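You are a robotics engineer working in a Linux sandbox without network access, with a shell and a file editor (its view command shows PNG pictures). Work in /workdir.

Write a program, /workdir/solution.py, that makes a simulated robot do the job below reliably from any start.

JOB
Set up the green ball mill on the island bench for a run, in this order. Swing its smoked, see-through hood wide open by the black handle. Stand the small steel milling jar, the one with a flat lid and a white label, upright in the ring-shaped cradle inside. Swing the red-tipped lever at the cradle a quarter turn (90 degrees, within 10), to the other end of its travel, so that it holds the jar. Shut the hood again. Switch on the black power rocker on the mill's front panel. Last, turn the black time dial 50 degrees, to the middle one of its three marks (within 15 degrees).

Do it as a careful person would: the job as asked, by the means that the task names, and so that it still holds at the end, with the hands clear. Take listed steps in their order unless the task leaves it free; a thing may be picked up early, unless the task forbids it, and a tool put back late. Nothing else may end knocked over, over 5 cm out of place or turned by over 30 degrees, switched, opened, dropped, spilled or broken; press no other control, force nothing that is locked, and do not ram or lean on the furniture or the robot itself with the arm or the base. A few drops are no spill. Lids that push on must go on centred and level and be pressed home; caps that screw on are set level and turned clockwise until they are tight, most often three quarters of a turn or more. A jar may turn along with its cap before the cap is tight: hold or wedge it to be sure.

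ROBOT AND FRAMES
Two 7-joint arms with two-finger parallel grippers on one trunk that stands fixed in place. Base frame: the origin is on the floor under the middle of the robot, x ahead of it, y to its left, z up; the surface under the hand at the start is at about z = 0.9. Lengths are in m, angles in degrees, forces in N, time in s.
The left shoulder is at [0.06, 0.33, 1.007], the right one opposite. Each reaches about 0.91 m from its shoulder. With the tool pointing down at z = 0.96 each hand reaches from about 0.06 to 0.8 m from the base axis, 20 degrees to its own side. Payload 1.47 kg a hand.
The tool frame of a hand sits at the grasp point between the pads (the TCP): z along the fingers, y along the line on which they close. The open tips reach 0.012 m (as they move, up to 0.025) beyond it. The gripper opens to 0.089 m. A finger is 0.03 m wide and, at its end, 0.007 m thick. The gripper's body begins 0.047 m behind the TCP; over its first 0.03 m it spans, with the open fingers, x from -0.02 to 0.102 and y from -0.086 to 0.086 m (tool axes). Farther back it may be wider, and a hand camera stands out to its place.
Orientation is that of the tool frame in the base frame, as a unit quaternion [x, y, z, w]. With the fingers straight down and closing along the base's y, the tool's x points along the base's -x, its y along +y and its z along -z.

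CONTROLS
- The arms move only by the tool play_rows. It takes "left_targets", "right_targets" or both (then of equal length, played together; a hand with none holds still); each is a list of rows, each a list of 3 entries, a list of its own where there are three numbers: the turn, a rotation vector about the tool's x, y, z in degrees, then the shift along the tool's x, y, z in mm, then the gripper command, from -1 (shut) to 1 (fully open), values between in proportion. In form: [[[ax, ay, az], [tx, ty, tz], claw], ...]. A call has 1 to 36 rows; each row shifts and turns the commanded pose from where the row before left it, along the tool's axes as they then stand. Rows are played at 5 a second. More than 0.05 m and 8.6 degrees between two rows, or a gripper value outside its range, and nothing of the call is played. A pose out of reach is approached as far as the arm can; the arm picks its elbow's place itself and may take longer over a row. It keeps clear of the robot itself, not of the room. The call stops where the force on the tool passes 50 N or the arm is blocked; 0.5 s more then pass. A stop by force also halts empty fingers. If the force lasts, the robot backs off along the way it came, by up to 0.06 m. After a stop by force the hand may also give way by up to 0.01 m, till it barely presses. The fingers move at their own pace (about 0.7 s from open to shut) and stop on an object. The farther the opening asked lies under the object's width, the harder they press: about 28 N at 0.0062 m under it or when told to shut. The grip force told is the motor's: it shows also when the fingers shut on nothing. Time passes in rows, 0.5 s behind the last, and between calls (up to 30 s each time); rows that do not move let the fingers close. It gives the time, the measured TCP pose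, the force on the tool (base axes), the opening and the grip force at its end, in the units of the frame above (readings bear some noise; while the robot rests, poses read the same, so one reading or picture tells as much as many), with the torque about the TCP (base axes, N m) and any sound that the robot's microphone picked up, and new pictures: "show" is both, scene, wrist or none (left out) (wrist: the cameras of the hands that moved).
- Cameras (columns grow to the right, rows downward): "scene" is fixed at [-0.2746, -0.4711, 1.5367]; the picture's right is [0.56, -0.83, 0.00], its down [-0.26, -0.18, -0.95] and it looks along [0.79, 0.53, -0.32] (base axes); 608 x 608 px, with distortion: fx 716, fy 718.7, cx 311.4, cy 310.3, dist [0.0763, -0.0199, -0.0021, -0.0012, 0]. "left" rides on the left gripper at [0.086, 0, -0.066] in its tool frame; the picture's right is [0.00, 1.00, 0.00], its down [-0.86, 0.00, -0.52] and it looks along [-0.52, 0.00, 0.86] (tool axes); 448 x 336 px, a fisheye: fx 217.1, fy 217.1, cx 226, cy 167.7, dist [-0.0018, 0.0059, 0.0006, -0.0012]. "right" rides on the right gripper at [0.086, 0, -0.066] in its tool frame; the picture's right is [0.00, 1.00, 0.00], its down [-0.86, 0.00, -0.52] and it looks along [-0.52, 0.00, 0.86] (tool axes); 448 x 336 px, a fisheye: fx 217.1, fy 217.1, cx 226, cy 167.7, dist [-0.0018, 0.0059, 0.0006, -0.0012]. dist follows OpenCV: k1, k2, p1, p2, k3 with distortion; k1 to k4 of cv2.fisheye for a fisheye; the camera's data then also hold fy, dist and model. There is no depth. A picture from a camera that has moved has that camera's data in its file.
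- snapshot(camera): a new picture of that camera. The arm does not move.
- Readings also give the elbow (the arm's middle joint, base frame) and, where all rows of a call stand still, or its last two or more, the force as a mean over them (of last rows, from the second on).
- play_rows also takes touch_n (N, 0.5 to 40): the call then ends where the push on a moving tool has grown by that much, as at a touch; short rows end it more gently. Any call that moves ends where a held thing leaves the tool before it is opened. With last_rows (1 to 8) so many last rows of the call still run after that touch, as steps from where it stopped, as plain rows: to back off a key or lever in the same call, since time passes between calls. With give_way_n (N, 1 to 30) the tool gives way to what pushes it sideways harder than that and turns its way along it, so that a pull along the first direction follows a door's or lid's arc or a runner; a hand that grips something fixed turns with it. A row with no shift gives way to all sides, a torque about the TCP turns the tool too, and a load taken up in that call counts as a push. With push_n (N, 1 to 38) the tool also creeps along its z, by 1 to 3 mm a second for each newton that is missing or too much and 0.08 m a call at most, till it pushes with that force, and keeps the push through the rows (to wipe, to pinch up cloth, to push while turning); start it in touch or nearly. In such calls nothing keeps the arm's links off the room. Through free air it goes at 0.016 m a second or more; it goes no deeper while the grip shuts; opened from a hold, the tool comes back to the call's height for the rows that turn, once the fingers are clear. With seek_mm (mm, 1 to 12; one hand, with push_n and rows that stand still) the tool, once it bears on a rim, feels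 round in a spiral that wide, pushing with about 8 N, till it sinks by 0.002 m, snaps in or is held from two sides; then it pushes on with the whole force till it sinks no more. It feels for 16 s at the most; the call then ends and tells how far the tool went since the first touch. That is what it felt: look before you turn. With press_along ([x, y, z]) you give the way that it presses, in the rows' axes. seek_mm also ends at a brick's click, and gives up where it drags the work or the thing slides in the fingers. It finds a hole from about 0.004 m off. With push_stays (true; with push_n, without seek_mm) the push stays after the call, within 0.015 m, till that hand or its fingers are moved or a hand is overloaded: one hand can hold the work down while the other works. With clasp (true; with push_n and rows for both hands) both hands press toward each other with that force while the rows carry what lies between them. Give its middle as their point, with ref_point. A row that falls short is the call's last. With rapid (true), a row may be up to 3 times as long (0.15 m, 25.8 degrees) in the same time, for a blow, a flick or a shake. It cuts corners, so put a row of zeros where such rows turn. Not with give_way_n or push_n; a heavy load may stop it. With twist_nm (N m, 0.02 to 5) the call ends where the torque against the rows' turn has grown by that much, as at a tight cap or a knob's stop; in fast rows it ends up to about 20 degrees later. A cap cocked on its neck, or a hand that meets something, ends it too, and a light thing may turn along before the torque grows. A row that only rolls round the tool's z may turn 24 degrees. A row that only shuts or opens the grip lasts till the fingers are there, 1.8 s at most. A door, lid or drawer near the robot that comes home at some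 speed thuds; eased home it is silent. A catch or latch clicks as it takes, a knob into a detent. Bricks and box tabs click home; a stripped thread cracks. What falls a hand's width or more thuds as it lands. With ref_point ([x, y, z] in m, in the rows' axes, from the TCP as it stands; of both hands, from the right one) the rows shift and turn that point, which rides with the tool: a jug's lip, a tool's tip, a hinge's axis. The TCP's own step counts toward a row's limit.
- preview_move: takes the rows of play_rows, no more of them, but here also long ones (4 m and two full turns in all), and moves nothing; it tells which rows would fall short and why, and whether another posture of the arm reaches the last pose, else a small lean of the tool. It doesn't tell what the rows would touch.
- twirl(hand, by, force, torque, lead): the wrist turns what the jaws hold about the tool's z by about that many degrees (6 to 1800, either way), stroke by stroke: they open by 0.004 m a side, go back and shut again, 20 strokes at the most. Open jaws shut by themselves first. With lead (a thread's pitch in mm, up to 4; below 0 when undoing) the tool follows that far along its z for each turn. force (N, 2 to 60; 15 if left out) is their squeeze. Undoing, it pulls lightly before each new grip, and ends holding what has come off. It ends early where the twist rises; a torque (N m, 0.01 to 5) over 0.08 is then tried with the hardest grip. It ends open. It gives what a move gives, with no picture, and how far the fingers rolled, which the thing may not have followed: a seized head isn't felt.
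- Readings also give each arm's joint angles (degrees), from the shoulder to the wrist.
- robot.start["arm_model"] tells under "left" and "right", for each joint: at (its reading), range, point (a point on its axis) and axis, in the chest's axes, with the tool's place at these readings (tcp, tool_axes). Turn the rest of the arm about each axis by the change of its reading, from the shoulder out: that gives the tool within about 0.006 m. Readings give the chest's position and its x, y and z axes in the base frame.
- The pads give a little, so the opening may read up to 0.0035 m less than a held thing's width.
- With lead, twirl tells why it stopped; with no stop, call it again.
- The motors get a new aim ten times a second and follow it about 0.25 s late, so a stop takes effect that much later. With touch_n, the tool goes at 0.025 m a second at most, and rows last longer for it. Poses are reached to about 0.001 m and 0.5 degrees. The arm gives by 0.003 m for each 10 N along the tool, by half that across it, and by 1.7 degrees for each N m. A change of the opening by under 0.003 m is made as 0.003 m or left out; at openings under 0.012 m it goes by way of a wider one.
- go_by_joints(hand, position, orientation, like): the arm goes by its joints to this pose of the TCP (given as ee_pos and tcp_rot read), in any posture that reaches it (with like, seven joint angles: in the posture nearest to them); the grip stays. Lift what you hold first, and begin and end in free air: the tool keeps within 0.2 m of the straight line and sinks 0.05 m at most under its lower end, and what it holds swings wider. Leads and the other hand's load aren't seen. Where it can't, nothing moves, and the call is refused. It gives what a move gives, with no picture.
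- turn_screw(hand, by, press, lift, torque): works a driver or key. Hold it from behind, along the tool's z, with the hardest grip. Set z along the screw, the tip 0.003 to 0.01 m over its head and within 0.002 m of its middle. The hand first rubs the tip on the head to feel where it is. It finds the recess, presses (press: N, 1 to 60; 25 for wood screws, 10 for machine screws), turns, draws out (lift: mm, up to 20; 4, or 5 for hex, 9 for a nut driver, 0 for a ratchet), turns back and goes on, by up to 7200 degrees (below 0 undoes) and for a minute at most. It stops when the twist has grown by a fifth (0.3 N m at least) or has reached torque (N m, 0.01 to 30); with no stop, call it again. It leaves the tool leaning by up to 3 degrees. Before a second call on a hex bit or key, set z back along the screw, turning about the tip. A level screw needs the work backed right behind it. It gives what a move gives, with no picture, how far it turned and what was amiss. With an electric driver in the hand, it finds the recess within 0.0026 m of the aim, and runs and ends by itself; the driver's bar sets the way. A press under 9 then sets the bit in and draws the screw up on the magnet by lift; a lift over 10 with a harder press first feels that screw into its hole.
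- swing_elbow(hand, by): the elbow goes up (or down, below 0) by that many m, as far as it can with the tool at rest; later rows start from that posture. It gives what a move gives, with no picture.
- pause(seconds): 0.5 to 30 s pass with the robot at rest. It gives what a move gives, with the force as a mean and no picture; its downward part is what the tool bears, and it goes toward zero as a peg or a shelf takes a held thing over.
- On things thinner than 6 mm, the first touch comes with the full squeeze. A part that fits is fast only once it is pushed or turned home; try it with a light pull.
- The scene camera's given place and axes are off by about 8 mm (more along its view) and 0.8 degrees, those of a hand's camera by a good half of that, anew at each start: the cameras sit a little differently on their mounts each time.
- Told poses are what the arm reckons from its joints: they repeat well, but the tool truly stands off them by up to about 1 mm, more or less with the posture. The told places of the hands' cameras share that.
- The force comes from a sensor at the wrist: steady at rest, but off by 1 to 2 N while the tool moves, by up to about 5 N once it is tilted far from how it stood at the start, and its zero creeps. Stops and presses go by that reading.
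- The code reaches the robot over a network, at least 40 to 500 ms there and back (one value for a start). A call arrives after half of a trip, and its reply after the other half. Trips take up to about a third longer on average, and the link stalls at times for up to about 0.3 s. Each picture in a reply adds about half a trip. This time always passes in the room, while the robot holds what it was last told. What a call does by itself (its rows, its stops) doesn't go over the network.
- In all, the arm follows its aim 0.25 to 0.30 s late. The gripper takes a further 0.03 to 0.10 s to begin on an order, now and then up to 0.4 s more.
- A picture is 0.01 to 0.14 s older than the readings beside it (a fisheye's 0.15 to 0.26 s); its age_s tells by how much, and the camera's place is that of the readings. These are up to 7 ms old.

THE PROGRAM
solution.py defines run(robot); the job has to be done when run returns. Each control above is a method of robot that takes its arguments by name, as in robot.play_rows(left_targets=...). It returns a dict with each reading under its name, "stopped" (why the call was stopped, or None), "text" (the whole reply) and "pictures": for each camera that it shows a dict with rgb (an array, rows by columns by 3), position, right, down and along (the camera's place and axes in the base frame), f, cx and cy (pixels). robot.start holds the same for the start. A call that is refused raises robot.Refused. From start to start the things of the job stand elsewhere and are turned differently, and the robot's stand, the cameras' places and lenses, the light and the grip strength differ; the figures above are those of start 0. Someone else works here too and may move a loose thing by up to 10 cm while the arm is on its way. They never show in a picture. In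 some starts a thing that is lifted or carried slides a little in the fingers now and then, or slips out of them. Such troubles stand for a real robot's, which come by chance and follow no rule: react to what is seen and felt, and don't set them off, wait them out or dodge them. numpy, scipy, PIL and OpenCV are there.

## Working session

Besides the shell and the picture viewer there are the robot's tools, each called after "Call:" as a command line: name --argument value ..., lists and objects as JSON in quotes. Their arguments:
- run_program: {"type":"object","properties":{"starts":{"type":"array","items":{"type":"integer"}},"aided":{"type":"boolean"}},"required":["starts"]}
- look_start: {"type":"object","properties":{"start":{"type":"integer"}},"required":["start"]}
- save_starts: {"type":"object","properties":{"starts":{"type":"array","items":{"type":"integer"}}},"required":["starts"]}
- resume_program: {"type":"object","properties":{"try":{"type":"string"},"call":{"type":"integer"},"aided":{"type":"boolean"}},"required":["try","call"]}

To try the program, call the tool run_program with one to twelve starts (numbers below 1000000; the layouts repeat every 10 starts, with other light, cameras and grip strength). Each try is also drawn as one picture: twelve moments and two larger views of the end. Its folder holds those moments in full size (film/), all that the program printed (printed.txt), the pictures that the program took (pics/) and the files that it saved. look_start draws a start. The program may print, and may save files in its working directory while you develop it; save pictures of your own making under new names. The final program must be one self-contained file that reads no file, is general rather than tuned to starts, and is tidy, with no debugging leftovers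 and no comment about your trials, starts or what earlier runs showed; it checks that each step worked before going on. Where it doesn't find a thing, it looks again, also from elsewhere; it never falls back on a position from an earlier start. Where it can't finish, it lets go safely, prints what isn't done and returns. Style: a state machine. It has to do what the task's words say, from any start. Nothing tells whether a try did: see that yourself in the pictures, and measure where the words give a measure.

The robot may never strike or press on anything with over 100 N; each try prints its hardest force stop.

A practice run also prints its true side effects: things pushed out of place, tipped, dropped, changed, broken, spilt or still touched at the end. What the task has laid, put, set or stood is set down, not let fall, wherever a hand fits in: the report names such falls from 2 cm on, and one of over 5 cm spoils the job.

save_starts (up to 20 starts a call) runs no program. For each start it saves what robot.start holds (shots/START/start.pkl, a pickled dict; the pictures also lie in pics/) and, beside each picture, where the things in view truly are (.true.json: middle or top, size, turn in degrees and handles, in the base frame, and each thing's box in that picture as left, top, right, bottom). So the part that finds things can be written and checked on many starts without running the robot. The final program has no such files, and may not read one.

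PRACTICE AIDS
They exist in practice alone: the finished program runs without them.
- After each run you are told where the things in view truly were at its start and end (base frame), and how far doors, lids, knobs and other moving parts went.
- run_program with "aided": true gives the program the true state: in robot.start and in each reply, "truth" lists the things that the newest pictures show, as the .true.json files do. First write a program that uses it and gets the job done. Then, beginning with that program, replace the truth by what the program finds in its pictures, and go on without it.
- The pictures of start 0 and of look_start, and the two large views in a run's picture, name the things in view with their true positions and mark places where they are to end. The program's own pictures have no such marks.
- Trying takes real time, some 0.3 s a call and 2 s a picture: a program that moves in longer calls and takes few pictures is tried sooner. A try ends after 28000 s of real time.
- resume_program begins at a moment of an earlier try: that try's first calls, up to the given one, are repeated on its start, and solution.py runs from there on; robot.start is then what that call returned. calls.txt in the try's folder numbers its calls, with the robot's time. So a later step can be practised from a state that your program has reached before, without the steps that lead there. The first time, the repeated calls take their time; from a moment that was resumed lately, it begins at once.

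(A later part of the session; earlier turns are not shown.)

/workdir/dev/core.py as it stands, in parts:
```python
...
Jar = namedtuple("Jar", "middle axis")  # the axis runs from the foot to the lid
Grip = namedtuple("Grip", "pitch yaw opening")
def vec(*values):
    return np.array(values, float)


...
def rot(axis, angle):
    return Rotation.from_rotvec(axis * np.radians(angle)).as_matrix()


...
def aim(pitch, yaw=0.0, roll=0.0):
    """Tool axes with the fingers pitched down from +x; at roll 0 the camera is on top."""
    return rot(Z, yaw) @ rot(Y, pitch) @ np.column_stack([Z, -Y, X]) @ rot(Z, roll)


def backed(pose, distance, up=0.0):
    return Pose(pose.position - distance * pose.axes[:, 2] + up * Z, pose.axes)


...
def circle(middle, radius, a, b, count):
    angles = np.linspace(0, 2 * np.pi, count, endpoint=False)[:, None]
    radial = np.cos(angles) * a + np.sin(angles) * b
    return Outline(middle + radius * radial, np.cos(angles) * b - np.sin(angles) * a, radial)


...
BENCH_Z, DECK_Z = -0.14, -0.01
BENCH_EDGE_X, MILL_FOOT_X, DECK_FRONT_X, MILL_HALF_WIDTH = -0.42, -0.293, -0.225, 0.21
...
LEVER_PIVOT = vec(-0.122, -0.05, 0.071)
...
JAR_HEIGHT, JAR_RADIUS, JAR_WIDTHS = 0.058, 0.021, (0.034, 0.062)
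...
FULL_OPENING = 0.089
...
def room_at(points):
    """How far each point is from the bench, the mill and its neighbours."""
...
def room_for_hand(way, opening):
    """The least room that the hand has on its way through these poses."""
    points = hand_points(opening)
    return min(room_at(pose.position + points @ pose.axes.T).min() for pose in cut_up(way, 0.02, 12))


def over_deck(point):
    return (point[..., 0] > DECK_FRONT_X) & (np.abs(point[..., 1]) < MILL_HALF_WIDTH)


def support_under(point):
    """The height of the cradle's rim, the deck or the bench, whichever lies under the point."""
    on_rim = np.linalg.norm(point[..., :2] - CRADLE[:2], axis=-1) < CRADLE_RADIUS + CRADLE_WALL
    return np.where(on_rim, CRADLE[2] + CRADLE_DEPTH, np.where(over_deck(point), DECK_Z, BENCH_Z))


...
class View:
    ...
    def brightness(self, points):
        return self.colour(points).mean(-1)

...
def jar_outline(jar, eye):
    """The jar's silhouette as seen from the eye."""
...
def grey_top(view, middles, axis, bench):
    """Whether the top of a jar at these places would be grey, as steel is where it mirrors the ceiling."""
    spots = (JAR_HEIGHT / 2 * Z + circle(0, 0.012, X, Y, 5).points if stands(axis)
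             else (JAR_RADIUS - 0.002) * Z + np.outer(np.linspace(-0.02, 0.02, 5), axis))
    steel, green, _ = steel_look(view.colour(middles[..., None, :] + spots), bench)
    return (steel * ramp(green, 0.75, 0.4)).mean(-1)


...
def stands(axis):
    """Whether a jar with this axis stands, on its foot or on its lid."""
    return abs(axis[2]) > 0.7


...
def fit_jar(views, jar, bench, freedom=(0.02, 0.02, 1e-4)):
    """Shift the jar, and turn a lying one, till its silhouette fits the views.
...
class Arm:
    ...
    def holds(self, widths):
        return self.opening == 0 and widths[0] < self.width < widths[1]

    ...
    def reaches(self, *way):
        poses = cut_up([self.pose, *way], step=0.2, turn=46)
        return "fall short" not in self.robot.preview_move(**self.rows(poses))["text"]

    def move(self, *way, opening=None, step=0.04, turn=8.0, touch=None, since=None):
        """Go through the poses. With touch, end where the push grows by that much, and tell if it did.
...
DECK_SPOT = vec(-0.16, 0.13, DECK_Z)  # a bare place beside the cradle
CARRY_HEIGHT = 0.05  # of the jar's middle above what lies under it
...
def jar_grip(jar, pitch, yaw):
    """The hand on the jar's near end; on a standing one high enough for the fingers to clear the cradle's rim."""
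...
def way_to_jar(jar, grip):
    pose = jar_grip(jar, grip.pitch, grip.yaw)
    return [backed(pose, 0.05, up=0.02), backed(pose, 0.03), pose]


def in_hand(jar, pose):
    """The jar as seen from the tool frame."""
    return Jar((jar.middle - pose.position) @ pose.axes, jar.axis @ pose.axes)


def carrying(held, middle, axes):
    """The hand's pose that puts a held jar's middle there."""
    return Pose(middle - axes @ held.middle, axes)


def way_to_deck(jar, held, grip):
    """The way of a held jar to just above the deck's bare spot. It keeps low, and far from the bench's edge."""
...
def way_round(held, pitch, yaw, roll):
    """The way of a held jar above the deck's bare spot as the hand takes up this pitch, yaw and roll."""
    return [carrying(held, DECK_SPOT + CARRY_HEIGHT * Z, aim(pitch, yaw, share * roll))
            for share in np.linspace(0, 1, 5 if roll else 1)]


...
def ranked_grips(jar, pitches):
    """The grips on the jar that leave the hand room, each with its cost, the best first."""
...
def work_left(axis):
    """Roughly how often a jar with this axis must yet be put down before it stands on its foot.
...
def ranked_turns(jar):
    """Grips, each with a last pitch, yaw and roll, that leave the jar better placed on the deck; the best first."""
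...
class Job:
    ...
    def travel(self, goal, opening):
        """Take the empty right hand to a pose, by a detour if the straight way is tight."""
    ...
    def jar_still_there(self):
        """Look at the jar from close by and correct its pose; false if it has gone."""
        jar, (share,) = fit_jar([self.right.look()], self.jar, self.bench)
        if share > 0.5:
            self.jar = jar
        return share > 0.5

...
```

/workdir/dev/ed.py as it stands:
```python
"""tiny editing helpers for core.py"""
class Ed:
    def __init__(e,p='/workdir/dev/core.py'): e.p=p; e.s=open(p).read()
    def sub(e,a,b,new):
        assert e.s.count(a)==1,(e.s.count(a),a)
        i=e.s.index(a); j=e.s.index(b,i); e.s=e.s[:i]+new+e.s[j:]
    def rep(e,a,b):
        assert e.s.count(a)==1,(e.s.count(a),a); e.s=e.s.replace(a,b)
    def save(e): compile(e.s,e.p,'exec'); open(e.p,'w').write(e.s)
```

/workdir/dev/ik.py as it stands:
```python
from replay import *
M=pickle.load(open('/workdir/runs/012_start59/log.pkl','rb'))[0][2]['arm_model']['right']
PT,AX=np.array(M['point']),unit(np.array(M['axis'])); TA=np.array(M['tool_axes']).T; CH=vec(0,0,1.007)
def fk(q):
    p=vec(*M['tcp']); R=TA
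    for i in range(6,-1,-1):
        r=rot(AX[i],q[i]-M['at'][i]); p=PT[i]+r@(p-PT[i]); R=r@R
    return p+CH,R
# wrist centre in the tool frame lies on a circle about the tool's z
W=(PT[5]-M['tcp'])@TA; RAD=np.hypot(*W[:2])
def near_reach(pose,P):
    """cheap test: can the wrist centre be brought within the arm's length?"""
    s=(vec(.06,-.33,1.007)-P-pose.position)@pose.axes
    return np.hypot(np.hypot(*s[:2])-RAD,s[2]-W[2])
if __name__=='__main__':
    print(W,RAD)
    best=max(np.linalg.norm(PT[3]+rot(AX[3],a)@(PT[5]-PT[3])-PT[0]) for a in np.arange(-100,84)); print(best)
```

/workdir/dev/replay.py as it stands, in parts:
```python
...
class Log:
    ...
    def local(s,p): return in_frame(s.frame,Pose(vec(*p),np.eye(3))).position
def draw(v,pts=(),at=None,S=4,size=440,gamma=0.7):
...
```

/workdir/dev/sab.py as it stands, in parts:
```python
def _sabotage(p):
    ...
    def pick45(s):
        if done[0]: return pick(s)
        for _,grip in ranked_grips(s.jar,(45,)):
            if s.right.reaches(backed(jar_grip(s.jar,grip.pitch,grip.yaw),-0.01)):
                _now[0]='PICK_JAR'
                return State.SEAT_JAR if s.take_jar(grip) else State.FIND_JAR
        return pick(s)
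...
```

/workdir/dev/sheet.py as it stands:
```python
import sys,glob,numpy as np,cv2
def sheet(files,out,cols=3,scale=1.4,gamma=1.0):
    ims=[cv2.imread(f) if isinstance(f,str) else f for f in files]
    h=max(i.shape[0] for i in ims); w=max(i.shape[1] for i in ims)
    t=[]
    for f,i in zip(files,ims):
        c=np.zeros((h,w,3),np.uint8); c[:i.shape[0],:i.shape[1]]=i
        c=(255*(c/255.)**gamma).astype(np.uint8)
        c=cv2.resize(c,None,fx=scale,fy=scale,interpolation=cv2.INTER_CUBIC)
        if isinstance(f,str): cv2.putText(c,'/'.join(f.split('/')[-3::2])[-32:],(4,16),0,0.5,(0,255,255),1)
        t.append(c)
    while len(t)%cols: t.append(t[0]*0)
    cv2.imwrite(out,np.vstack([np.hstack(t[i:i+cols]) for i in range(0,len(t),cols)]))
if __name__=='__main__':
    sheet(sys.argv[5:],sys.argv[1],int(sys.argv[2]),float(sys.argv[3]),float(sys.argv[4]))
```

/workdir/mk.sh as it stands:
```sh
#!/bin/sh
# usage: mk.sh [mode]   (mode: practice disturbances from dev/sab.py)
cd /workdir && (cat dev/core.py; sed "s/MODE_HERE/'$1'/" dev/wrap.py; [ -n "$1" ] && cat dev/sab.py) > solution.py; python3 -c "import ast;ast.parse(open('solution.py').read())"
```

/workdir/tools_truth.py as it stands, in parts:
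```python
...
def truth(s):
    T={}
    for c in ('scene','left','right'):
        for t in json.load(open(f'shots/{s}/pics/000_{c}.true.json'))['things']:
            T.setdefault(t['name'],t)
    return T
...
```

```bash
cd /workdir && python3 - <<'E'
import sys; sys.path.insert(0,'dev')
from ed import Ed
e=Ed()
e.rep("np.arange(-0.45, 0.62, 0.004)","np.arange(-0.30, 0.55, 0.004)")
e.rep("return jar if shares[-1] > 0.5 and min(shares) > 0.4 else None","return jar if shares[-1] > 0.5 and min(shares) > 0.3 else None")
e.rep("    [(-0.040, -0.175, 0.000), (0.100, 0.175, 0.260)],      # open hood\n",
      "    [(-0.018, -0.175, -0.010), (0.100, 0.175, 0.100)],     # open hood\n    [(-0.042, -0.175, 0.100), (0.100, 0.175, 0.260)],\n")
e.rep("[(-0.153, -0.031, 0.000), (-0.030, 0.031, 0.035)],     # cradle","[(-0.153, -0.031, -0.010), (-0.030, 0.031, 0.035)],    # cradle")
e.rep("[(-0.186, -0.060, 0.000), (-0.108, -0.040, 0.079)],    # lever","[(-0.186, -0.060, -0.010), (-0.108, -0.040, 0.079)],   # lever")
e.sub("def way_to_deck(","def way_round(",'''def way_to_deck(jar, held, grip):
    """The way of a held jar to just above the deck's bare spot. It keeps low, and far from the bench's edge."""
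    (x, y, _), low, high = jar.middle, BENCH_Z + CARRY_HEIGHT, DECK_Z + CARRY_HEIGHT
    if over_deck(jar.middle):
        height = high if y > 0.05 else LEVER_PIVOT[2] + CARRY_HEIGHT
        stations = [(x, y, height, grip.yaw), (*DECK_SPOT[:2], height, 45)]
    else:
        lane, corner = MILL_FOOT_X - 0.042, MILL_HALF_WIDTH + 0.05
        stations = [(x, y, low, grip.yaw), (lane, y, low, grip.yaw), (lane, corner, low, 25),
                    (MILL_FOOT_X, corner, low, 30), (MILL_FOOT_X, corner, high, 30)]
    return [carrying(held, vec(*place), aim(grip.pitch, yaw))
            for *place, yaw in stations + [(*DECK_SPOT[:2], high, 45)]]


''')
e.sub("def ranked_grips(","def work_left(",'''def ranked_grips(jar, pitches, least_room):
    """The grips on the jar that leave the hand this much room, each with its cost, the best first."""
    if stands(jar.axis):
        yaws = np.arange(-35, 96, 5)
    else:
        yaws = (np.degrees(np.arctan2(jar.axis[1], jar.axis[0])) + 60) % 90 + vec(-60, 30)
    ranked = []
    for pitch, yaw in product(pitches, yaws):
        width = JAR_HEIGHT if abs(jar.axis @ rot(Z, yaw) @ Y) > 0.7 else 2 * JAR_RADIUS
        way, options = way_to_jar(jar, pitch, yaw), []
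        for spare in (0.036, 0.024, 0.015):
            grip = Grip(pitch, yaw, min(width + spare, FULL_OPENING))
            room = room_for_hand(way, grip.opening)
            if room > least_room:
                cost = abs(pitch - 60) + 0.1 * abs(yaw - 40) - 200 * spare + 5e4 * max(0.025 - room, 0) ** 2
                options.append((cost, grip))
        if options and room_for_hand(way_to_deck(jar, in_hand(jar, way[-1]), grip), width) > least_room:
            ranked.append(min(options))
    return sorted(ranked)


''')
e.sub("def way_to_jar(","def in_hand(",'''def way_to_jar(jar, pitch, yaw):
    pose = jar_grip(jar, pitch, yaw)
    return [backed(pose, 0.05, up=0.02), backed(pose, 0.03), pose]


''')
e.sub("def ranked_turns(","# ---------------------------------------------------------------- the job",'''def ranked_turns(jar):
    """Grips, each with a last pitch, yaw and roll, that leave the jar better placed on the deck; the best first."""
    at_spot = np.linalg.norm(jar.middle[:2] - DECK_SPOT[:2]) < 0.03
    ranked = []
    for cost, grip in ranked_grips(jar, (70, 60, 45, 35, 25), least_room=0):
        held = in_hand(jar, jar_grip(jar, grip.pitch, grip.yaw))
        endings = [(grip.pitch, 45, 0)] if jar.axis[2] > 0.7 else [
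            (90 - grip.pitch if roll else grip.pitch, yaw, roll)
            for roll, yaw in product((0, 180, -180), range(-60, 121, 20))]
        for pitch, yaw, roll in endings:
            work = work_left(aim(pitch, yaw, roll) @ held.axis)
            if work < work_left(jar.axis) + (-0.1 if at_spot else 0.1):
                strain = 0.4 * abs(yaw - 25) + (20 + 1.5 * (55 - pitch) if roll else 0)
                ranked.append((100 * work + cost + strain, grip, (pitch, yaw, roll)))
    return [plan[1:] for plan in sorted(ranked)]


''')
e.rep("self.travel(way_to_jar(self.jar, grip)[0], grip.opening)","self.travel(way_to_jar(self.jar, grip.pitch, grip.yaw)[0], grip.opening)")
e.sub("        way = way_to_jar(self.jar, grip)\n","        arm.grip(0)\n        if not arm.holds(JAR_WIDTHS)",'''        way = way_to_jar(self.jar, grip.pitch, grip.yaw)
        met_something = arm.move(*way[1:], step=0.008, touch=6)
        if met_something:
            self.hindered.add(grip)
        if met_something or not self.jar_still_there():
            arm.move(way[0])
            return False
''')
e.rep("self.visits, self.setbacks = Counter(), Counter()\n","self.visits, self.setbacks = Counter(), Counter()\n        self.hindered = set()  # grips on the way to which the hand met something\n")
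e.rep("            way = way_to_jar(jar, grip)\n","            way = way_to_jar(jar, grip.pitch, grip.yaw)\n")
e.rep("within_reach[grip] = arm.reaches(*way)","within_reach[grip] = grip not in self.hindered and arm.reaches(*way)")
e.rep("""ranked_grips(self.jar, (60, 52))[:16]:
            if self.right.reaches(backed(jar_grip(self.jar, grip.pitch, grip.yaw), -0.01)):""","""ranked_grips(self.jar, (60, 52), least_room=0.005)[:30]:
            if grip not in self.hindered and self.right.reaches(backed(jar_grip(self.jar, *grip[:2]), -0.01)):""")
e.save()
E
sed -i 's/ranked_grips(s.jar,(45,))/ranked_grips(s.jar,(45,),0.005)/' dev/sab.py
cat > dev/t18.py <<'E'
from ik import *
import multiprocessing as mp
P=vec(*eval(sys.argv[1]),1.04); region=sys.argv[2]
def cell(xy):
    z=float(support_under(vec(*xy,0))); j=Jar(vec(*xy,z+JAR_HEIGHT/2),Z)
    if room_at(j.middle[None])[0]<0.0225: return '#'
    ok=lambda g:near_reach(backed(jar_grip(j,g.pitch,g.yaw),-0.01),P)<0.64
    if any(ok(g) for c,g in ranked_grips(j,(60,52),0.005)[:30]): return 'P'
    g=[g for g,e in ranked_turns(j) if ok(g)]
    return str(g[0].pitch//10) if g else '.'
xs,ys={'gap':(np.arange(-0.18,-0.32,-0.015),np.arange(0.46,0.19,-0.012)),'front':(np.arange(-0.318,-0.42,-0.04),np.arange(0.2,-0.2,-0.02)),'deck':(np.arange(-0.03,-0.23,-0.03),np.arange(0.2,-0.2,-0.03))}[region]
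with mp.Pool(2) as pool:
    for x in xs: print(f'{x:.3f}',' '.join(pool.map(cell,[(x,y) for y in ys])))
print('      ',' '.join(str(int(round(y*100))%10) for y in ys), ys[0],ys[-1])
E
time python3 dev/t18.py '(.772,-.09)' gap; python3 dev/t18.py '(.772,-.09)' front; python3 dev/t18.py '(.772,-.09)' deck
```

```text
-0.180 # # # # # # # # # # # # . . . . . . . # # P P
-0.195 # # # # # # # # # # # # . . . 7 . . . # # P P
-0.210 # # # # # # # # # # # # . . 7 6 3 4 . # # P P
-0.225 # # # # # # # # # # # # . . 6 6 P 6 . # # # #
-0.240 # # # # # # # # # # # # 4 6 P P P P . # # # #
-0.255 # # # # # # # # # # # # P P P P P P . # # # #
-0.270 # # # # # . 2 4 4 4 4 P P P P P P P 6 # # # #
-0.285 # # # # # P 6 4 4 4 P P P P P P P P P # # # #
-0.300 # # # # # P P P P P P P P P P P P P P # # # #
-0.315 P P P P P P P P P P P P P P P P P P P # # # #
       6 5 4 2 1 0 9 8 6 5 4 3 2 0 9 8 7 6 4 3 2 1 0 0.46 0.19599999999999979
-0.318 P P P P P P P P P P P P P P P P P P P P
-0.358 P P P P P P P P P P P P P P P P P P P P
-0.398 P P P P P P P P P P P P P P P P P P P P
       0 8 6 4 2 0 8 6 4 2 0 8 6 4 2 0 8 6 4 2 0.2 -0.17999999999999977
-0.030 2 # # # # # # # # # # # # #
-0.060 2 2 2 2 2 # # # # . . 3 2 2
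-0.090 P 3 3 3 4 # # # # # 3 3 3 6
-0.120 P P P P P # P P # # P P P P
-0.150 P P P P P # # P # # P P P P
-0.180 P P P P P P P P # # P P P P
-0.210 P P P P P P P P P P P P P P
       0 7 4 1 8 5 2 9 6 3 0 7 4 1 0.2 -0.19
real	0m26.788s
user	0m50.632s
sys	0m0.073s
```

```bash
cd /workdir && ./mk.sh
```

```text
(no output)
```

Call:
run_program --starts '[50,40,59]' --aided true

```text
start 50: the program ran to its end; ended at 217 s after 105 calls; force stops 0; side effects: none; picture: runs/013_start50/film.png
truly, at the start (base frame, m): mill hood middle [0.612, -0.09, 1.103], turned to -0.0 degrees (shut 0.0, open 80.0); milling jar middle [0.424, 0.217, 0.929], turned -30.0 degrees; ball mill power switch middle [0.456, 0.01, 0.987], turned to -7.0 degrees (shut -7.0, open 7.0); ball mill time dial middle [0.45, -0.2, 0.984], turned to -0.0 degrees (shut 0.0, open 100.0); pellet press pump handle middle [0.519, 0.27, 1.182], turned to -0.0 degrees (shut 0.0, open 30.0); ball mill start button middle [0.458, -0.262, 0.986], slid to -0.0 (shut 0.0, open 0.003); pellet press release valve middle [0.456, 0.35, 0.957], turned to 90.0 degrees (shut 0.0, open 90.0); powder vial middle [0.393, -0.33, 0.93], turned -90.0 degrees; stirring rod middle [0.34, 0.35, 0.903], turned -88.0 degrees; pellet press ram middle [0.6, 0.41, 1.016], slid to -0.0 (shut 0.0, open 0.012); micro spatula middle [0.36, -0.174, 0.901], turned -84.0 degrees; pellet die middle [0.37, 0.6, 0.935], turned -90.0 degrees; lab balance tare button middle [0.476, -0.63, 0.961], slid to -0.0 (shut 0.0, open 0.002); balance pan middle [0.596, -0.57, 0.993], turned -90.0 degrees
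truly, at the end (base frame, m): mill hood middle [0.612, -0.09, 1.103], turned to -0.0 degrees (shut 0.0, open 80.0); ball mill power switch middle [0.456, 0.01, 0.988], turned to 7.0 degrees (shut -7.0, open 7.0); ball mill time dial middle [0.45, -0.2, 0.984], turned to 51.0 degrees (shut 0.0, open 100.0); pellet press pump handle middle [0.519, 0.27, 1.182], turned to -0.0 degrees (shut 0.0, open 30.0); powder vial middle [0.393, -0.33, 0.93], turned -90.0 degrees; lab balance tare button middle [0.476, -0.63, 0.961], slid to -0.0 (shut 0.0, open 0.002); lab balance side door middle [0.595, -0.671, 1.092], slid to 0.0 (shut 0.0, open 0.108); ball mill start button middle [0.458, -0.262, 0.986], slid to -0.0 (shut 0.0, open 0.003)
truly, parts that move: mill hood turns from 0 (shut) to 80 (open) degrees: -0 at the start, -0 to 80 on the way, -0 at the end; ball mill power switch turns from -7 (shut) to 7 (open) degrees: -7 at the start, -7 to 7 on the way, 7 at the end; ball mill time dial turns from 0 (shut) to 100 (open) degrees: -0 at the start, -0 to 51 on the way, 51 at the end; pellet press pump handle turns from 0 (shut) to 30 (open) degrees: -0 at the start, -0 to -0 on the way, -0 at the end; ball mill start button slides from 0 (shut) to 3 (open) mm: -0 at the start, -0 to -0 on the way, -0 at the end; pellet press release valve turns from 0 (shut) to 90 (open) degrees: 90 at the start, 90 to 90 on the way, 90 at the end; pellet press ram slides from 0 (shut) to 12 (open) mm: -0 at the start, -0 to -0 on the way, -0 at the end; lab balance tare button slides from 0 (shut) to 2 (open) mm: -0 at the start, -0 to -0 on the way, -0 at the end
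The mill is set up for a run.
calls 105 cpu 8.4

start 40: the program ran to its end; ended at 206 s after 128 calls; force stops 0; side effects: none; picture: runs/013_start40/film.png
truly, at the start (base frame, m): mill hood middle [0.612, -0.09, 1.103], turned to -0.0 degrees (shut 0.0, open 80.0); milling jar middle [0.424, 0.217, 0.929], turned -30.0 degrees; ball mill power switch middle [0.456, 0.01, 0.987], turned to -7.0 degrees (shut -7.0, open 7.0); ball mill time dial middle [0.45, -0.2, 0.984], turned to 0.0 degrees (shut 0.0, open 100.0); pellet press pump handle middle [0.519, 0.27, 1.182], turned to -0.0 degrees (shut 0.0, open 30.0); ball mill start button middle [0.458, -0.262, 0.986], slid to -0.0 (shut 0.0, open 0.003); pellet press release valve middle [0.456, 0.35, 0.957], turned to 90.0 degrees (shut 0.0, open 90.0); powder vial middle [0.393, -0.33, 0.93], turned -90.0 degrees; stirring rod middle [0.34, 0.35, 0.903], turned -88.0 degrees; pellet press ram middle [0.6, 0.41, 1.016], slid to -0.0 (shut 0.0, open 0.012); micro spatula middle [0.36, -0.174, 0.901], turned -84.0 degrees; pellet die middle [0.37, 0.6, 0.935], turned -90.0 degrees; lab balance tare button middle [0.476, -0.63, 0.961], slid to -0.0 (shut 0.0, open 0.002); balance pan middle [0.596, -0.57, 0.993], turned -90.0 degrees
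truly, at the end (base frame, m): mill hood middle [0.612, -0.09, 1.103], turned to -0.0 degrees (shut 0.0, open 80.0); ball mill power switch middle [0.456, 0.01, 0.988], turned to 7.0 degrees (shut -7.0, open 7.0); ball mill time dial middle [0.45, -0.2, 0.984], turned to 50.9 degrees (shut 0.0, open 100.0); pellet press pump handle middle [0.519, 0.27, 1.182], turned to -0.0 degrees (shut 0.0, open 30.0); powder vial middle [0.393, -0.33, 0.93], turned -90.0 degrees; lab balance tare button middle [0.476, -0.63, 0.961], slid to -0.0 (shut 0.0, open 0.002); ball mill start button middle [0.458, -0.262, 0.986], slid to -0.0 (shut 0.0, open 0.003); lab balance side door middle [0.595, -0.671, 1.092], slid to 0.0 (shut 0.0, open 0.108)
truly, parts that move: mill hood turns from 0 (shut) to 80 (open) degrees: -0 at the start, -0 to 80 on the way, -0 at the end; ball mill power switch turns from -7 (shut) to 7 (open) degrees: -7 at the start, -7 to 7 on the way, 7 at the end; ball mill time dial turns from 0 (shut) to 100 (open) degrees: 0 at the start, 0 to 50.9 on the way, 50.9 at the end; pellet press pump handle turns from 0 (shut) to 30 (open) degrees: -0 at the start, -0 to -0 on the way, -0 at the end; ball mill start button slides from 0 (shut) to 3 (open) mm: -0 at the start, -0 to -0 on the way, -0 at the end; pellet press release valve turns from 0 (shut) to 90 (open) degrees: 90 at the start, 90 to 90 on the way, 90 at the end; pellet press ram slides from 0 (shut) to 12 (open) mm: -0 at the start, -0 to -0 on the way, -0 at the end; lab balance tare button slides from 0 (shut) to 2 (open) mm: -0 at the start, -0 to -0 on the way, -0 at the end
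Could not stand the jar in the cradle: stopped in row 5 (right hand): the held thing left the tool; the commanded pose is now the measured one
Could not find the jar: the jar is not seen
The mill is set up for a run.
calls 128 cpu 18.6

start 59: the program ran to its end; ended at 234 s after 127 calls; force stops 0; side effects: none; picture: runs/013_start59/film.png
truly, at the start (base frame, m): mill hood middle [0.612, -0.09, 1.103], turned to -0.0 degrees (shut 0.0, open 80.0); milling jar middle [0.394, 0.199, 0.929], turned 40.0 degrees; ball mill power switch middle [0.456, 0.01, 0.987], turned to -7.0 degrees (shut -7.0, open 7.0); ball mill time dial middle [0.45, -0.2, 0.984], turned to -0.0 degrees (shut 0.0, open 100.0); pellet press pump handle middle [0.519, 0.27, 1.182], turned to -0.0 degrees (shut 0.0, open 30.0); ball mill start button middle [0.458, -0.262, 0.986], slid to -0.0 (shut 0.0, open 0.003); pellet press release valve middle [0.456, 0.35, 0.957], turned to 90.0 degrees (shut 0.0, open 90.0); powder vial middle [0.36, -0.365, 0.93], turned -90.0 degrees; stirring rod middle [0.34, 0.35, 0.903], turned -88.0 degrees; pellet press ram middle [0.6, 0.41, 1.016], slid to -0.0 (shut 0.0, open 0.012); micro spatula middle [0.36, -0.174, 0.901], turned -84.0 degrees; pellet die middle [0.37, 0.6, 0.935], turned -90.0 degrees; lab balance tare button middle [0.476, -0.63, 0.961], slid to -0.0 (shut 0.0, open 0.002); balance pan middle [0.596, -0.57, 0.993], turned -90.0 degrees
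truly, at the end (base frame, m): mill hood middle [0.612, -0.09, 1.103], turned to -0.0 degrees (shut 0.0, open 80.0); ball mill power switch middle [0.456, 0.01, 0.988], turned to 7.0 degrees (shut -7.0, open 7.0); ball mill time dial middle [0.45, -0.2, 0.984], turned to 50.9 degrees (shut 0.0, open 100.0); pellet press pump handle middle [0.519, 0.27, 1.182], turned to -0.0 degrees (shut 0.0, open 30.0); powder vial middle [0.36, -0.365, 0.93], turned -90.0 degrees; lab balance tare button middle [0.476, -0.63, 0.961], slid to -0.0 (shut 0.0, open 0.002); lab balance side door middle [0.595, -0.671, 1.092], slid to 0.0 (shut 0.0, open 0.108); ball mill start button middle [0.458, -0.262, 0.986], slid to -0.0 (shut 0.0, open 0.003)
truly, parts that move: mill hood turns from 0 (shut) to 80 (open) degrees: -0 at the start, -0 to 80 on the way, -0 at the end; ball mill power switch turns from -7 (shut) to 7 (open) degrees: -7 at the start, -7 to 7 on the way, 7 at the end; ball mill time dial turns from 0 (shut) to 100 (open) degrees: -0 at the start, -0 to 50.9 on the way, 50.9 at the end; pellet press pump handle turns from 0 (shut) to 30 (open) degrees: -0 at the start, -0 to -0 on the way, -0 at the end; ball mill start button slides from 0 (shut) to 3 (open) mm: -0 at the start, -0 to -0 on the way, -0 at the end; pellet press release valve turns from 0 (shut) to 90 (open) degrees: 90 at the start, 90 to 90 on the way, 90 at the end; pellet press ram slides from 0 (shut) to 12 (open) mm: -0 at the start, -0 to -0 on the way, -0 at the end; lab balance tare button slides from 0 (shut) to 2 (open) mm: -0 at the start, -0 to -0 on the way, -0 at the end
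Could not find the jar: the jar is not seen
The mill is set up for a run.
calls 127 cpu 19.8
```

```bash
cd /workdir && sed -i "s/grep -v 'fit_panel\\\\|search_mill'/grep -v 'fit_panel\\\\|search_mill\\\\|empty_cradle'/" sum.sh && cat sum.sh && W=2300 ./sum.sh runs/013_start50 runs/013_start40 runs/013_start59; for s in 40 59 50; do grep -o 'snap.*\] *, *[0-9]*, *-\?[0-9.]*)' runs/013_start$s/dev.txt | sed 's/.*(\[/[/' | uniq -c; echo; done
```

```text
#!/bin/sh
# short view of a try's dev log
for d in "$@"; do echo "== $d"; grep -v '^   #' $d/dev.txt | grep -v 'fit_panel\|search_mill\|empty_cradle' | sed 's/^ *//; s/STATE /\n/; s/  -> /:/; s/0\.\([0-9]\)/.\1/g' | tr '\n' ' ' | sed 's/  */ /g' | cut -c1-${W:-2600}; echo; done
== runs/013_start50
 RAISE_HANDS FIND_MILL OPEN_HOOD hood_angle:-.750 hood_angle:8.000 CHECK_CRADLE FIND_JAR spot_jar:Jar([-.2991 .3046 -.111 ],[0. 0. 1.]) spot_jar:Jar([-.2994 .3063 -.111 ],[0. 0. 1.]) PICK_JAR do take_jar ((60, 45, .078)) fit_jar (Jar([-.2995 .3066 -.111 ],[0. 0. 1.]), (.829)) shift [-.0001 .0003 0. ] fit_jar (Jar([-.299 .3074 -.111 ],[0. 0. 1.]), (.582)) shift [ .0004 .0009 -0. ] SEAT_JAR fit_jar (Jar([-.1594 .1296 .0403],[0. 0. 1.]), (.665)) shift [ .0003 .0002 -.0001] CHECK_CRADLE fit_jar (Jar([-.1232 .0022 .033 ],[0. 0. 1.]), (.639)) shift [-.0002 .0018 -0. ] SWING_LEVER lever_angle:-.500 lever_angle:89.272 SHUT_HOOD hood_angle:78.750 hood_angle:-.750 SWITCH_ON display_lit:False display_lit:True CHANGE_HANDS TURN_DIAL pointer_angle:-5.378 pointer_angle:-49.310 TURN_DIAL pointer_angle:1.553 pointer_angle:1.224 CLEAR_HANDS The mill is set up for a run. 

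== runs/013_start40
 RAISE_HANDS FIND_MILL OPEN_HOOD hood_angle:-.750 hood_angle:8.250 CHECK_CRADLE FIND_JAR spot_jar:Jar([-.2986 .3047 -.111 ],[0. 0. 1.]) spot_jar:Jar([-.2991 .3063 -.111 ],[0. 0. 1.]) PICK_JAR do take_jar ((60, 45, .078)) fit_jar (Jar([-.3005 .3074 -.111 ],[0. 0. 1.]), (1.000)) shift [-.0014 .0011 0. ] fit_jar (Jar([-.2992 .3071 -.111 ],[0. 0. 1.]), (.830)) shift [ .0013 -.0003 -0. ] SEAT_JAR fit_jar (Jar([-.1573 .1287 .0354],[0. 0. 1.]), (.767)) shift [ .001 -.0015 -.0051] Could not stand the jar in the cradle: stopped in row 5 (right hand): the held thing left the tool; the commanded pose is now the measured one CHECK_CRADLE fit_jar (Jar([-.1232 -.0007 .033 ],[0. 0. 1.]), (.503)) shift [-.0007 -.0006 0. ] FIND_JAR spot_jar:None spot_jar:None spot_jar:None spot_jar:None spot_jar:None Could not find the jar: the jar is not seen CHECK_CRADLE fit_jar (Jar([-.1226 -.0007 .033 ],[0. 0. 1.]), (.565)) shift [-.0013 -.0009 0. ] SWING_LEVER lever_angle:-1.215 lever_angle:89.861 SHUT_HOOD hood_angle:79.000 hood_angle:-.500 SWITCH_ON display_lit:False display_lit:True CHANGE_HANDS TURN_DIAL pointer_angle:-47.676 pointer_angle:-48.073 TURN_DIAL pointer_angle:-1.130 pointer_angle:.810 CLEAR_HANDS The mill is set up for a run. 

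== runs/013_start59
 RAISE_HANDS FIND_MILL OPEN_HOOD hood_angle:-.750 hood_angle:8.000 CHECK_CRADLE FIND_JAR spot_jar:Jar([-.3285 .286 -.111 ],[0. 0. 1.]) spot_jar:Jar([-.3292 .2882 -.111 ],[0. 0. 1.]) PICK_JAR do take_jar ((60, 40, .078)) fit_jar (Jar([-.329 .289 -.111],[0. 0. 1.]), (1.000)) shift [.0002 .0008 0. ] fit_jar (Jar([-.3287 .2893 -.111 ],[0. 0. 1.]), (.844)) shift [ .0003 .0003 -0. ] SEAT_JAR fit_jar (Jar([-.1612 .1296 .0362],[0. 0. 1.]), (.674)) shift [-.0002 .0003 -.0035] CHECK_CRADLE fit_jar (Jar([-.1223 -.0003 .033 ],[0. 0. 1.]), (.442)) shift [ .0004 -.0005 -0. ] fit_jar (Jar([-.125 -.0008 .033 ],[0. 0. 1.]), (.479)) shift [-.0023 -.0011 0. ] FIND_JAR spot_jar:None spot_jar:None spot_jar:None spot_jar:None spot_jar:None Could not find the jar: the jar is not seen CHECK_CRADLE fit_jar (Jar([-.1226 .0019 .033 ],[0. 0. 1.]), (.554)) shift [.0001 .0016 0. ] SWING_LEVER lever_angle:-1.626 lever_angle:9.022 SHUT_HOOD hood_angle:78.750 hood_angle:-.500 SWITCH_ON display_lit:False display_lit:True CHANGE_HANDS TURN_DIAL pointer_angle:-47.687 pointer_angle:-48.986 TURN_DIAL pointer_angle:.858 pointer_angle:1.614 CLEAR_HANDS The mill is set up for a run. 

     12 [0.424, 0.217, 0.929], 0, -30.0)
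      1 [0.565, 0.039, 1.08], 0, -30.0)
     19 [0.601, -0.088, 1.073], 0, 9.0)

     12 [0.394, 0.199, 0.929], 0, 40.0)
      1 [0.561, 0.039, 1.08], 0, 44.0)
     19 [0.601, -0.091, 1.073], 0, 72.0)

     12 [0.424, 0.217, 0.929], 0, -30.0)
      1 [0.563, 0.039, 1.081], 0, -30.0)
     12 [0.6, -0.091, 1.073], 0, -1.0)
```

```bash
cd /workdir && sed -i 's|s/0\\.\\(\[0-9\]\\)/.\\1/g|s/\\([^0-9]\\)0\\.\\([0-9]\\)/\\1.\\2/g|' sum.sh && tail -1 sum.sh | cut -c100-260; grep -A12 'STATE SEAT' runs/013_start40/dev.txt | cut -c1-230; cat > dev/t26.py <<'E'
from replay import *
ims=[]
for d in ('runs/013_start40','runs/013_start59','runs/013_start50'):
    L=Log(d); k=0
    for n in L.R[7:]:
        j=L.truth[n].get('milling jar'); v=L.views[n]
        if not j or L.truth[n].get('mill hood',{}).get('now',80)<70 or L.truth[n].get('mill jar clamp',{}).get('now',0)>5: continue
        t=L.local(j['centre']); dist=np.linalg.norm(t-v.eye)
        if dist>0.27 or (dist>0.2 and t[2]<0): continue
        jar,(sh,)=fit_jar([v],Jar(t,Z),L.bench)
        face=np.vstack([circle(jar.middle+JAR_HEIGHT/2*Z,r,X,Y,12).points for r in (0.005,0.010,0.015)])
        print(d[-2:],n,t.round(3),round(dist,2),'share',round(sh,2),'rough',v.brightness(face).std().round(3),'grey',grey_top(v,jar.middle,Z,L.bench).round(2),(jar.middle-t).round(4))
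        if k<5 and len(ims)<12 and (dist<0.15 or t[2]>0): ims.append(draw(v,[jar_outline(jar,v.eye).points],t+0.02*Z,S=2 if dist<.15 else 4,size=300)); k+=1
while len(ims)%4: ims.append(ims[0]*0)
cv2.imwrite('v/close.png',np.vstack([np.hstack(ims[i:i+4]) for i in range(0,len(ims),4)]))
E
python3 dev/t26.py
```

```text
_cradle' | sed 's/^ *//; s/STATE /\n/; s/  -> /:/; s/\([^0-9]\)0\.\([0-9]\)/\1.\2/g' | tr '\n' ' ' | sed 's/  */ /g' | cut -c1-${W:-2600}; echo; done
STATE SEAT_JAR 
   #45 r n21 t76.4 p[0.56, 0.0339, 1.1128] F[-0.2, -0.7, -2.9] w0.0436 g28.2 q[-36, 25, 84, 97, -30, 52, 9] 
   #46 snap {'hood': 80.0, 'clamp': 0.0, 'switch': -7.0, 'dial': 0.0} ([0.565, 0.039, 1.08], 0, -30.0)
   fit_jar (Jar([-0.1573  0.1287  0.0354],[0. 0. 1.]), (0.767)) shift [ 0.001  -0.0015 -0.0051]
   #47 r n10 t79.2 p[0.5995, -0.0986, 1.1498] F[-0.3, -0.5, -3.3] w0.0436 g28.0 q[-48, 43, 95, 83, -26, 74, -34] 
   #48 r n19 t82.0 p[0.5994, -0.0986, 1.1248] F[-0.3, -0.8, -2.1] w0.0432 g27.0 q[-50, 44, 95, 88, -27, 70, -34] row 11 (right hand): TOUCH
   #49 r n11 t83.5 p[0.5994, -0.0984, 1.1249] F[-0.5, -0.7, -2.1] w0.0432 g27.2 q[-50, 44, 95, 88, -27, 70, -35] row 4 (right hand): TOUCH
   #50 r n7 t84.8 p[0.5993, -0.0584, 1.1492] F[-0.4, -0.5, -0.1] w0.0 g13.7 q[-41, 41, 91, 81, -26, 72, -32] row 5 (right hand): the held thing left the tool
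Could not stand the jar in the cradle: stopped in row 5 (right hand): the held thing left the tool; the commanded pose is now the measured one
   #51 r n5 t86.4 p[0.5929, -0.0825, 1.1924] F[-0.1, -0.3, -0.3] w0.0 g22.8 q[-42, 39, 93, 75, -24, 79, -34] 
STATE CHECK_CRADLE 
   #53 r n9 t89.0 p[0.5383, -0.0902, 1.1745] F[-0.1, -0.1, -0.4] w0.0889 g0.0 q[-104, 26, 140, 122, -45, 37, 38] 
   #54 snap {'hood': 80.0, 'clamp': 0.0, 'switch': -7.0, 'dial': 0.0} ([0.601, -0.088, 1.073], 0, 9.0)
40 41 [-0.301  0.307 -0.111] 0.2 share 1.0 rough 0.019 grey 1.0 [0.0002 0.0004 0.    ]
40 43 [-0.301  0.307 -0.111] 0.14 share 0.83 rough 0.042 grey 1.0 [ 0.0015  0.0001 -0.    ]
40 46 [-0.159  0.129  0.04 ] 0.14 share 0.61 rough 0.048 grey 1.0 [ 0.0019  0.0008 -0.    ]
40 54 [-0.123  0.002  0.033] 0.22 share 0.62 rough 0.009 grey 1.0 [-0.0014 -0.0006 -0.    ]
40 57 [-0.123  0.002  0.033] 0.23 share 0.5 rough 0.01 grey 1.0 [0.0004 0.0004 0.    ]
40 60 [-0.123  0.002  0.033] 0.25 share 0.45 rough 0.006 grey 1.0 [-0.0024 -0.0004  0.    ]
40 76 [-0.123  0.002  0.033] 0.22 share 0.56 rough 0.014 grey 1.0 [ 0.0007 -0.003   0.    ]
40 79 [-0.123  0.002  0.033] 0.22 share 0.55 rough 0.009 grey 1.0 [-0.0011 -0.0007 -0.    ]
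59 43 [-0.329  0.289 -0.111] 0.14 share 0.85 rough 0.032 grey 1.0 [ 0.0003  0.0004 -0.    ]
59 46 [-0.162  0.129  0.04 ] 0.14 share 0.58 rough 0.048 grey 1.0 [ 0.001   0.0006 -0.    ]
59 53 [-0.122 -0.001  0.033] 0.22 share 0.45 rough 0.012 grey 1.0 [-0.0005  0.0007 -0.    ]
59 56 [-0.122 -0.001  0.033] 0.23 share 0.46 rough 0.01 grey 1.0 [-0.003   0.0001  0.    ]
59 59 [-0.122 -0.001  0.033] 0.26 share 0.44 rough 0.008 grey 1.0 [-0.0028  0.0001  0.    ]
59 75 [-0.122 -0.001  0.033] 0.22 share 0.54 rough 0.013 grey 1.0 [-0.0006  0.0029  0.    ]
59 78 [-0.122 -0.001  0.033] 0.22 share 0.6 rough 0.013 grey 1.0 [-0.0027  0.0019  0.    ]
50 41 [-0.3    0.308 -0.111] 0.2 share 0.83 rough 0.029 grey 1.0 [ 0.0004 -0.0009  0.    ]
50 43 [-0.3    0.308 -0.111] 0.14 share 0.58 rough 0.049 grey 1.0 [ 0.0008 -0.0001 -0.    ]
50 46 [-0.16   0.13   0.041] 0.14 share 0.66 rough 0.049 grey 1.0 [ 0.0012 -0.0001 -0.    ]
50 53 [-0.123 -0.     0.033] 0.22 share 0.64 rough 0.013 grey 1.0 [ 0.0001  0.0023 -0.    ]
50 56 [-0.123 -0.     0.033] 0.22 share 0.7 rough 0.013 grey 1.0 [-0.0003  0.0026 -0.    ]
```

View /workdir/v/close.png

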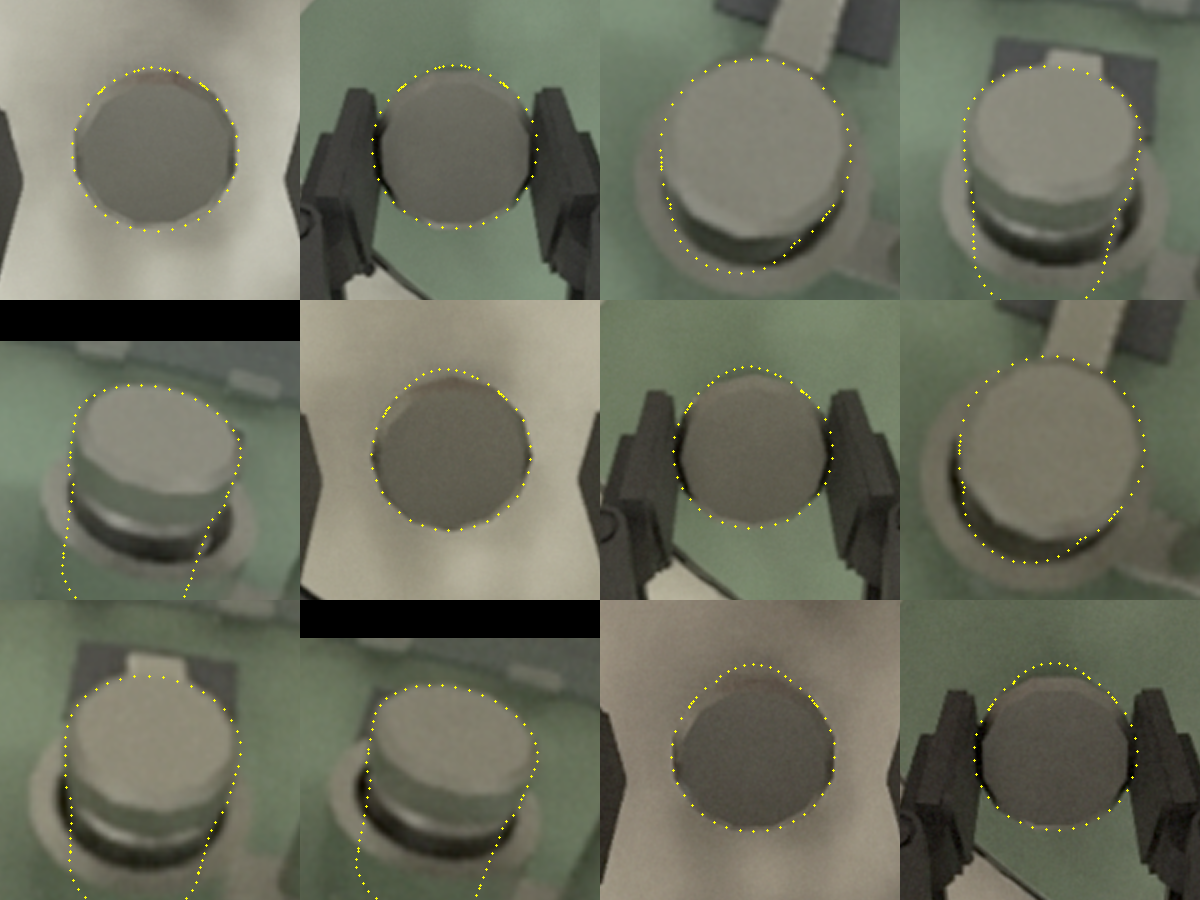

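```bash
cd /workdir && sed -n 44,52p runs/013_start40/calls.txt | cut -c1-150; cat > solution.py <<'E'
import numpy as np
from scipy.spatial.transform import Rotation
def run(robot):
    r=robot.start
    R=Rotation.from_quat(r['right_tcp_rot']).as_matrix()
    d=(R.T@[0,0,-4.0]).tolist()
    for k in range(12):
        s=robot.snapshot(camera='right'); j=[t for t in s['truth'] if t['name']=='milling jar']
        print(r['right_ee_pos'],r['right_wrist_force'],r['right_wrist_torque'],r['right_width'],j and (j[0]['centre'],j[0]['tilt'],j[0]['yaw']),r.get('stopped'))
        if r['right_wrist_force'][2]>12: break
        r=robot.play_rows(right_targets=[[[0,0,0],d,-1],[[0,0,0],[0,0,0],-1]])
    print([ (t['name'],t.get('top'),t.get('centre'),t.get('now')) for t in s['truth'] if 'cradle' in t['name'] or 'arm' in t['name']])
E
```

```text
44 71.6 s play_rows
45 76.4 s play_rows
46 76.5 s snapshot
47 79.2 s play_rows
48 82.0 s play_rows
49 83.5 s play_rows
50 84.8 s play_rows
51 86.4 s play_rows
52 86.5 s preview_move
```

Call:
resume_program --try "runs/013_start40" --call 47 --aided true

```text
start 40: the program ran to its end; ended at 91 s after 19 calls; force stops 0; side effects: jar is still touched; picture: runs/014_start40/film.png
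truly, at the start (base frame, m): mill hood middle [0.612, -0.09, 1.103], turned to -0.0 degrees (shut 0.0, open 80.0); milling jar middle [0.424, 0.217, 0.929], turned -30.0 degrees; ball mill power switch middle [0.456, 0.01, 0.987], turned to -7.0 degrees (shut -7.0, open 7.0); ball mill time dial middle [0.45, -0.2, 0.984], turned to 0.0 degrees (shut 0.0, open 100.0); pellet press pump handle middle [0.519, 0.27, 1.182], turned to -0.0 degrees (shut 0.0, open 30.0); ball mill start button middle [0.458, -0.262, 0.986], slid to -0.0 (shut 0.0, open 0.003); pellet press release valve middle [0.456, 0.35, 0.957], turned to 90.0 degrees (shut 0.0, open 90.0); powder vial middle [0.393, -0.33, 0.93], turned -90.0 degrees; stirring rod middle [0.34, 0.35, 0.903], turned -88.0 degrees; pellet press ram middle [0.6, 0.41, 1.016], slid to -0.0 (shut 0.0, open 0.012); micro spatula middle [0.36, -0.174, 0.901], turned -84.0 degrees; pellet die middle [0.37, 0.6, 0.935], turned -90.0 degrees; lab balance tare button middle [0.476, -0.63, 0.961], slid to -0.0 (shut 0.0, open 0.002); balance pan middle [0.596, -0.57, 0.993], turned -90.0 degrees
truly, at the end (base frame, m): mill hood middle [0.765, -0.09, 1.159], turned to 80.0 degrees (shut 0.0, open 80.0); milling jar middle [0.599, -0.087, 1.073], turned -8.0 degrees; mill jar clamp middle [0.576, -0.139, 1.111], turned to 0.0 degrees (shut 0.0, open 90.0); ball mill power switch middle [0.456, 0.01, 0.987], turned to -7.0 degrees (shut -7.0, open 7.0); ball mill time dial middle [0.45, -0.2, 0.984], turned to 0.0 degrees (shut 0.0, open 100.0); mill arm middle [0.608, -0.098, 1.052], slid to -0.0006 (shut -0.008, open 0.008); ball mill start button middle [0.458, -0.262, 0.986], slid to -0.0 (shut 0.0, open 0.003);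 micro spatula middle [0.36, -0.174, 0.901], turned -84.0 degrees; pellet press pump handle middle [0.519, 0.27, 1.182], turned to -0.0 degrees (shut 0.0, open 30.0); powder vial middle [0.393, -0.33, 0.93], turned -90.0 degrees; pellet press release valve middle [0.456, 0.35, 0.957], turned to 90.0 degrees (shut 0.0, open 90.0); pellet die middle [0.37, 0.6, 0.935], turned -90.0 degrees
truly, parts that move: mill hood turns from 0 (shut) to 80 (open) degrees: -0 at the start, -0 to 80 on the way, 80 at the end; ball mill power switch turns from -7 (shut) to 7 (open) degrees: -7 at the start, -7 to -7 on the way, -7 at the end; ball mill time dial turns from 0 (shut) to 100 (open) degrees: 0 at the start, 0 to 0 on the way, 0 at the end; pellet press pump handle turns from 0 (shut) to 30 (open) degrees: -0 at the start, -0 to -0 on the way, -0 at the end; ball mill start button slides from 0 (shut) to 3 (open) mm: -0 at the start, -0 to -0 on the way, -0 at the end; pellet press release valve turns from 0 (shut) to 90 (open) degrees: 90 at the start, 90 to 90 on the way, 90 at the end; pellet press ram slides from 0 (shut) to 12 (open) mm: -0 at the start, -0 to -0 on the way, -0 at the end; lab balance tare button slides from 0 (shut) to 2 (open) mm: -0 at the start, -0 to -0 on the way, -0 at the end
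[0.5994, -0.0985, 1.1497] [-0.3, -0.5, -3.3] [0.05, -0.05, -0.01] 0.0436 ([0.601, -0.091, 1.117], 0, 0.0) None
[0.5998, -0.0985, 1.1454] [-0.2, -0.5, -2.9] [0.03, -0.01, -0.01] 0.0436 ([0.601, -0.091, 1.113], 0, 0.0) None
[0.5994, -0.0984, 1.1416] [-0.1, -0.3, -3.0] [0.01, -0.01, 0.0] 0.0436 ([0.601, -0.091, 1.109], 0, 0.0) None
[0.5994, -0.0982, 1.1375] [-0.2, -0.3, -3.0] [0.01, -0.01, 0.01] 0.0436 ([0.601, -0.091, 1.105], 0, 0.0) None
[0.5995, -0.0981, 1.1339] [-0.2, -0.6, -3.3] [0.08, -0.02, 0.0] 0.0436 ([0.601, -0.09, 1.101], 0, 0.0) None
[0.5992, -0.0981, 1.1307] [0.1, -0.8, 0.2] [0.11, 0.0, 0.03] 0.0 ([0.599, -0.088, 1.073], 0, -8.0) stopped in row 2 (right hand): the held thing left the tool; the commanded pose is now the measured one
[0.5992, -0.0981, 1.1307] [-0.2, -0.8, 0.1] [0.09, -0.01, 0.02] 0.0 ([0.599, -0.088, 1.073], 0, -8.0) stopped in row 1 (right hand): the held thing left the tool; the commanded pose is now the measured one
[0.5991, -0.0979, 1.1306] [-0.2, -1.1, 5.7] [0.05, 0.01, 0.02] 0.0 ([0.599, -0.088, 1.073], 0, -8.0) None
[0.599, -0.0977, 1.1306] [-0.6, -1.9, 11.1] [0.04, 0.03, 0.03] 0.0 ([0.599, -0.087, 1.073], 0, -8.0) None
[0.5989, -0.0976, 1.1306] [-1.2, -2.6, 16.4] [0.06, 0.01, 0.06] 0.0 ([0.599, -0.087, 1.073], 0, -8.0) None
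[('mill arm', None, [0.608, -0.098, 1.052], -0.0006)]
```

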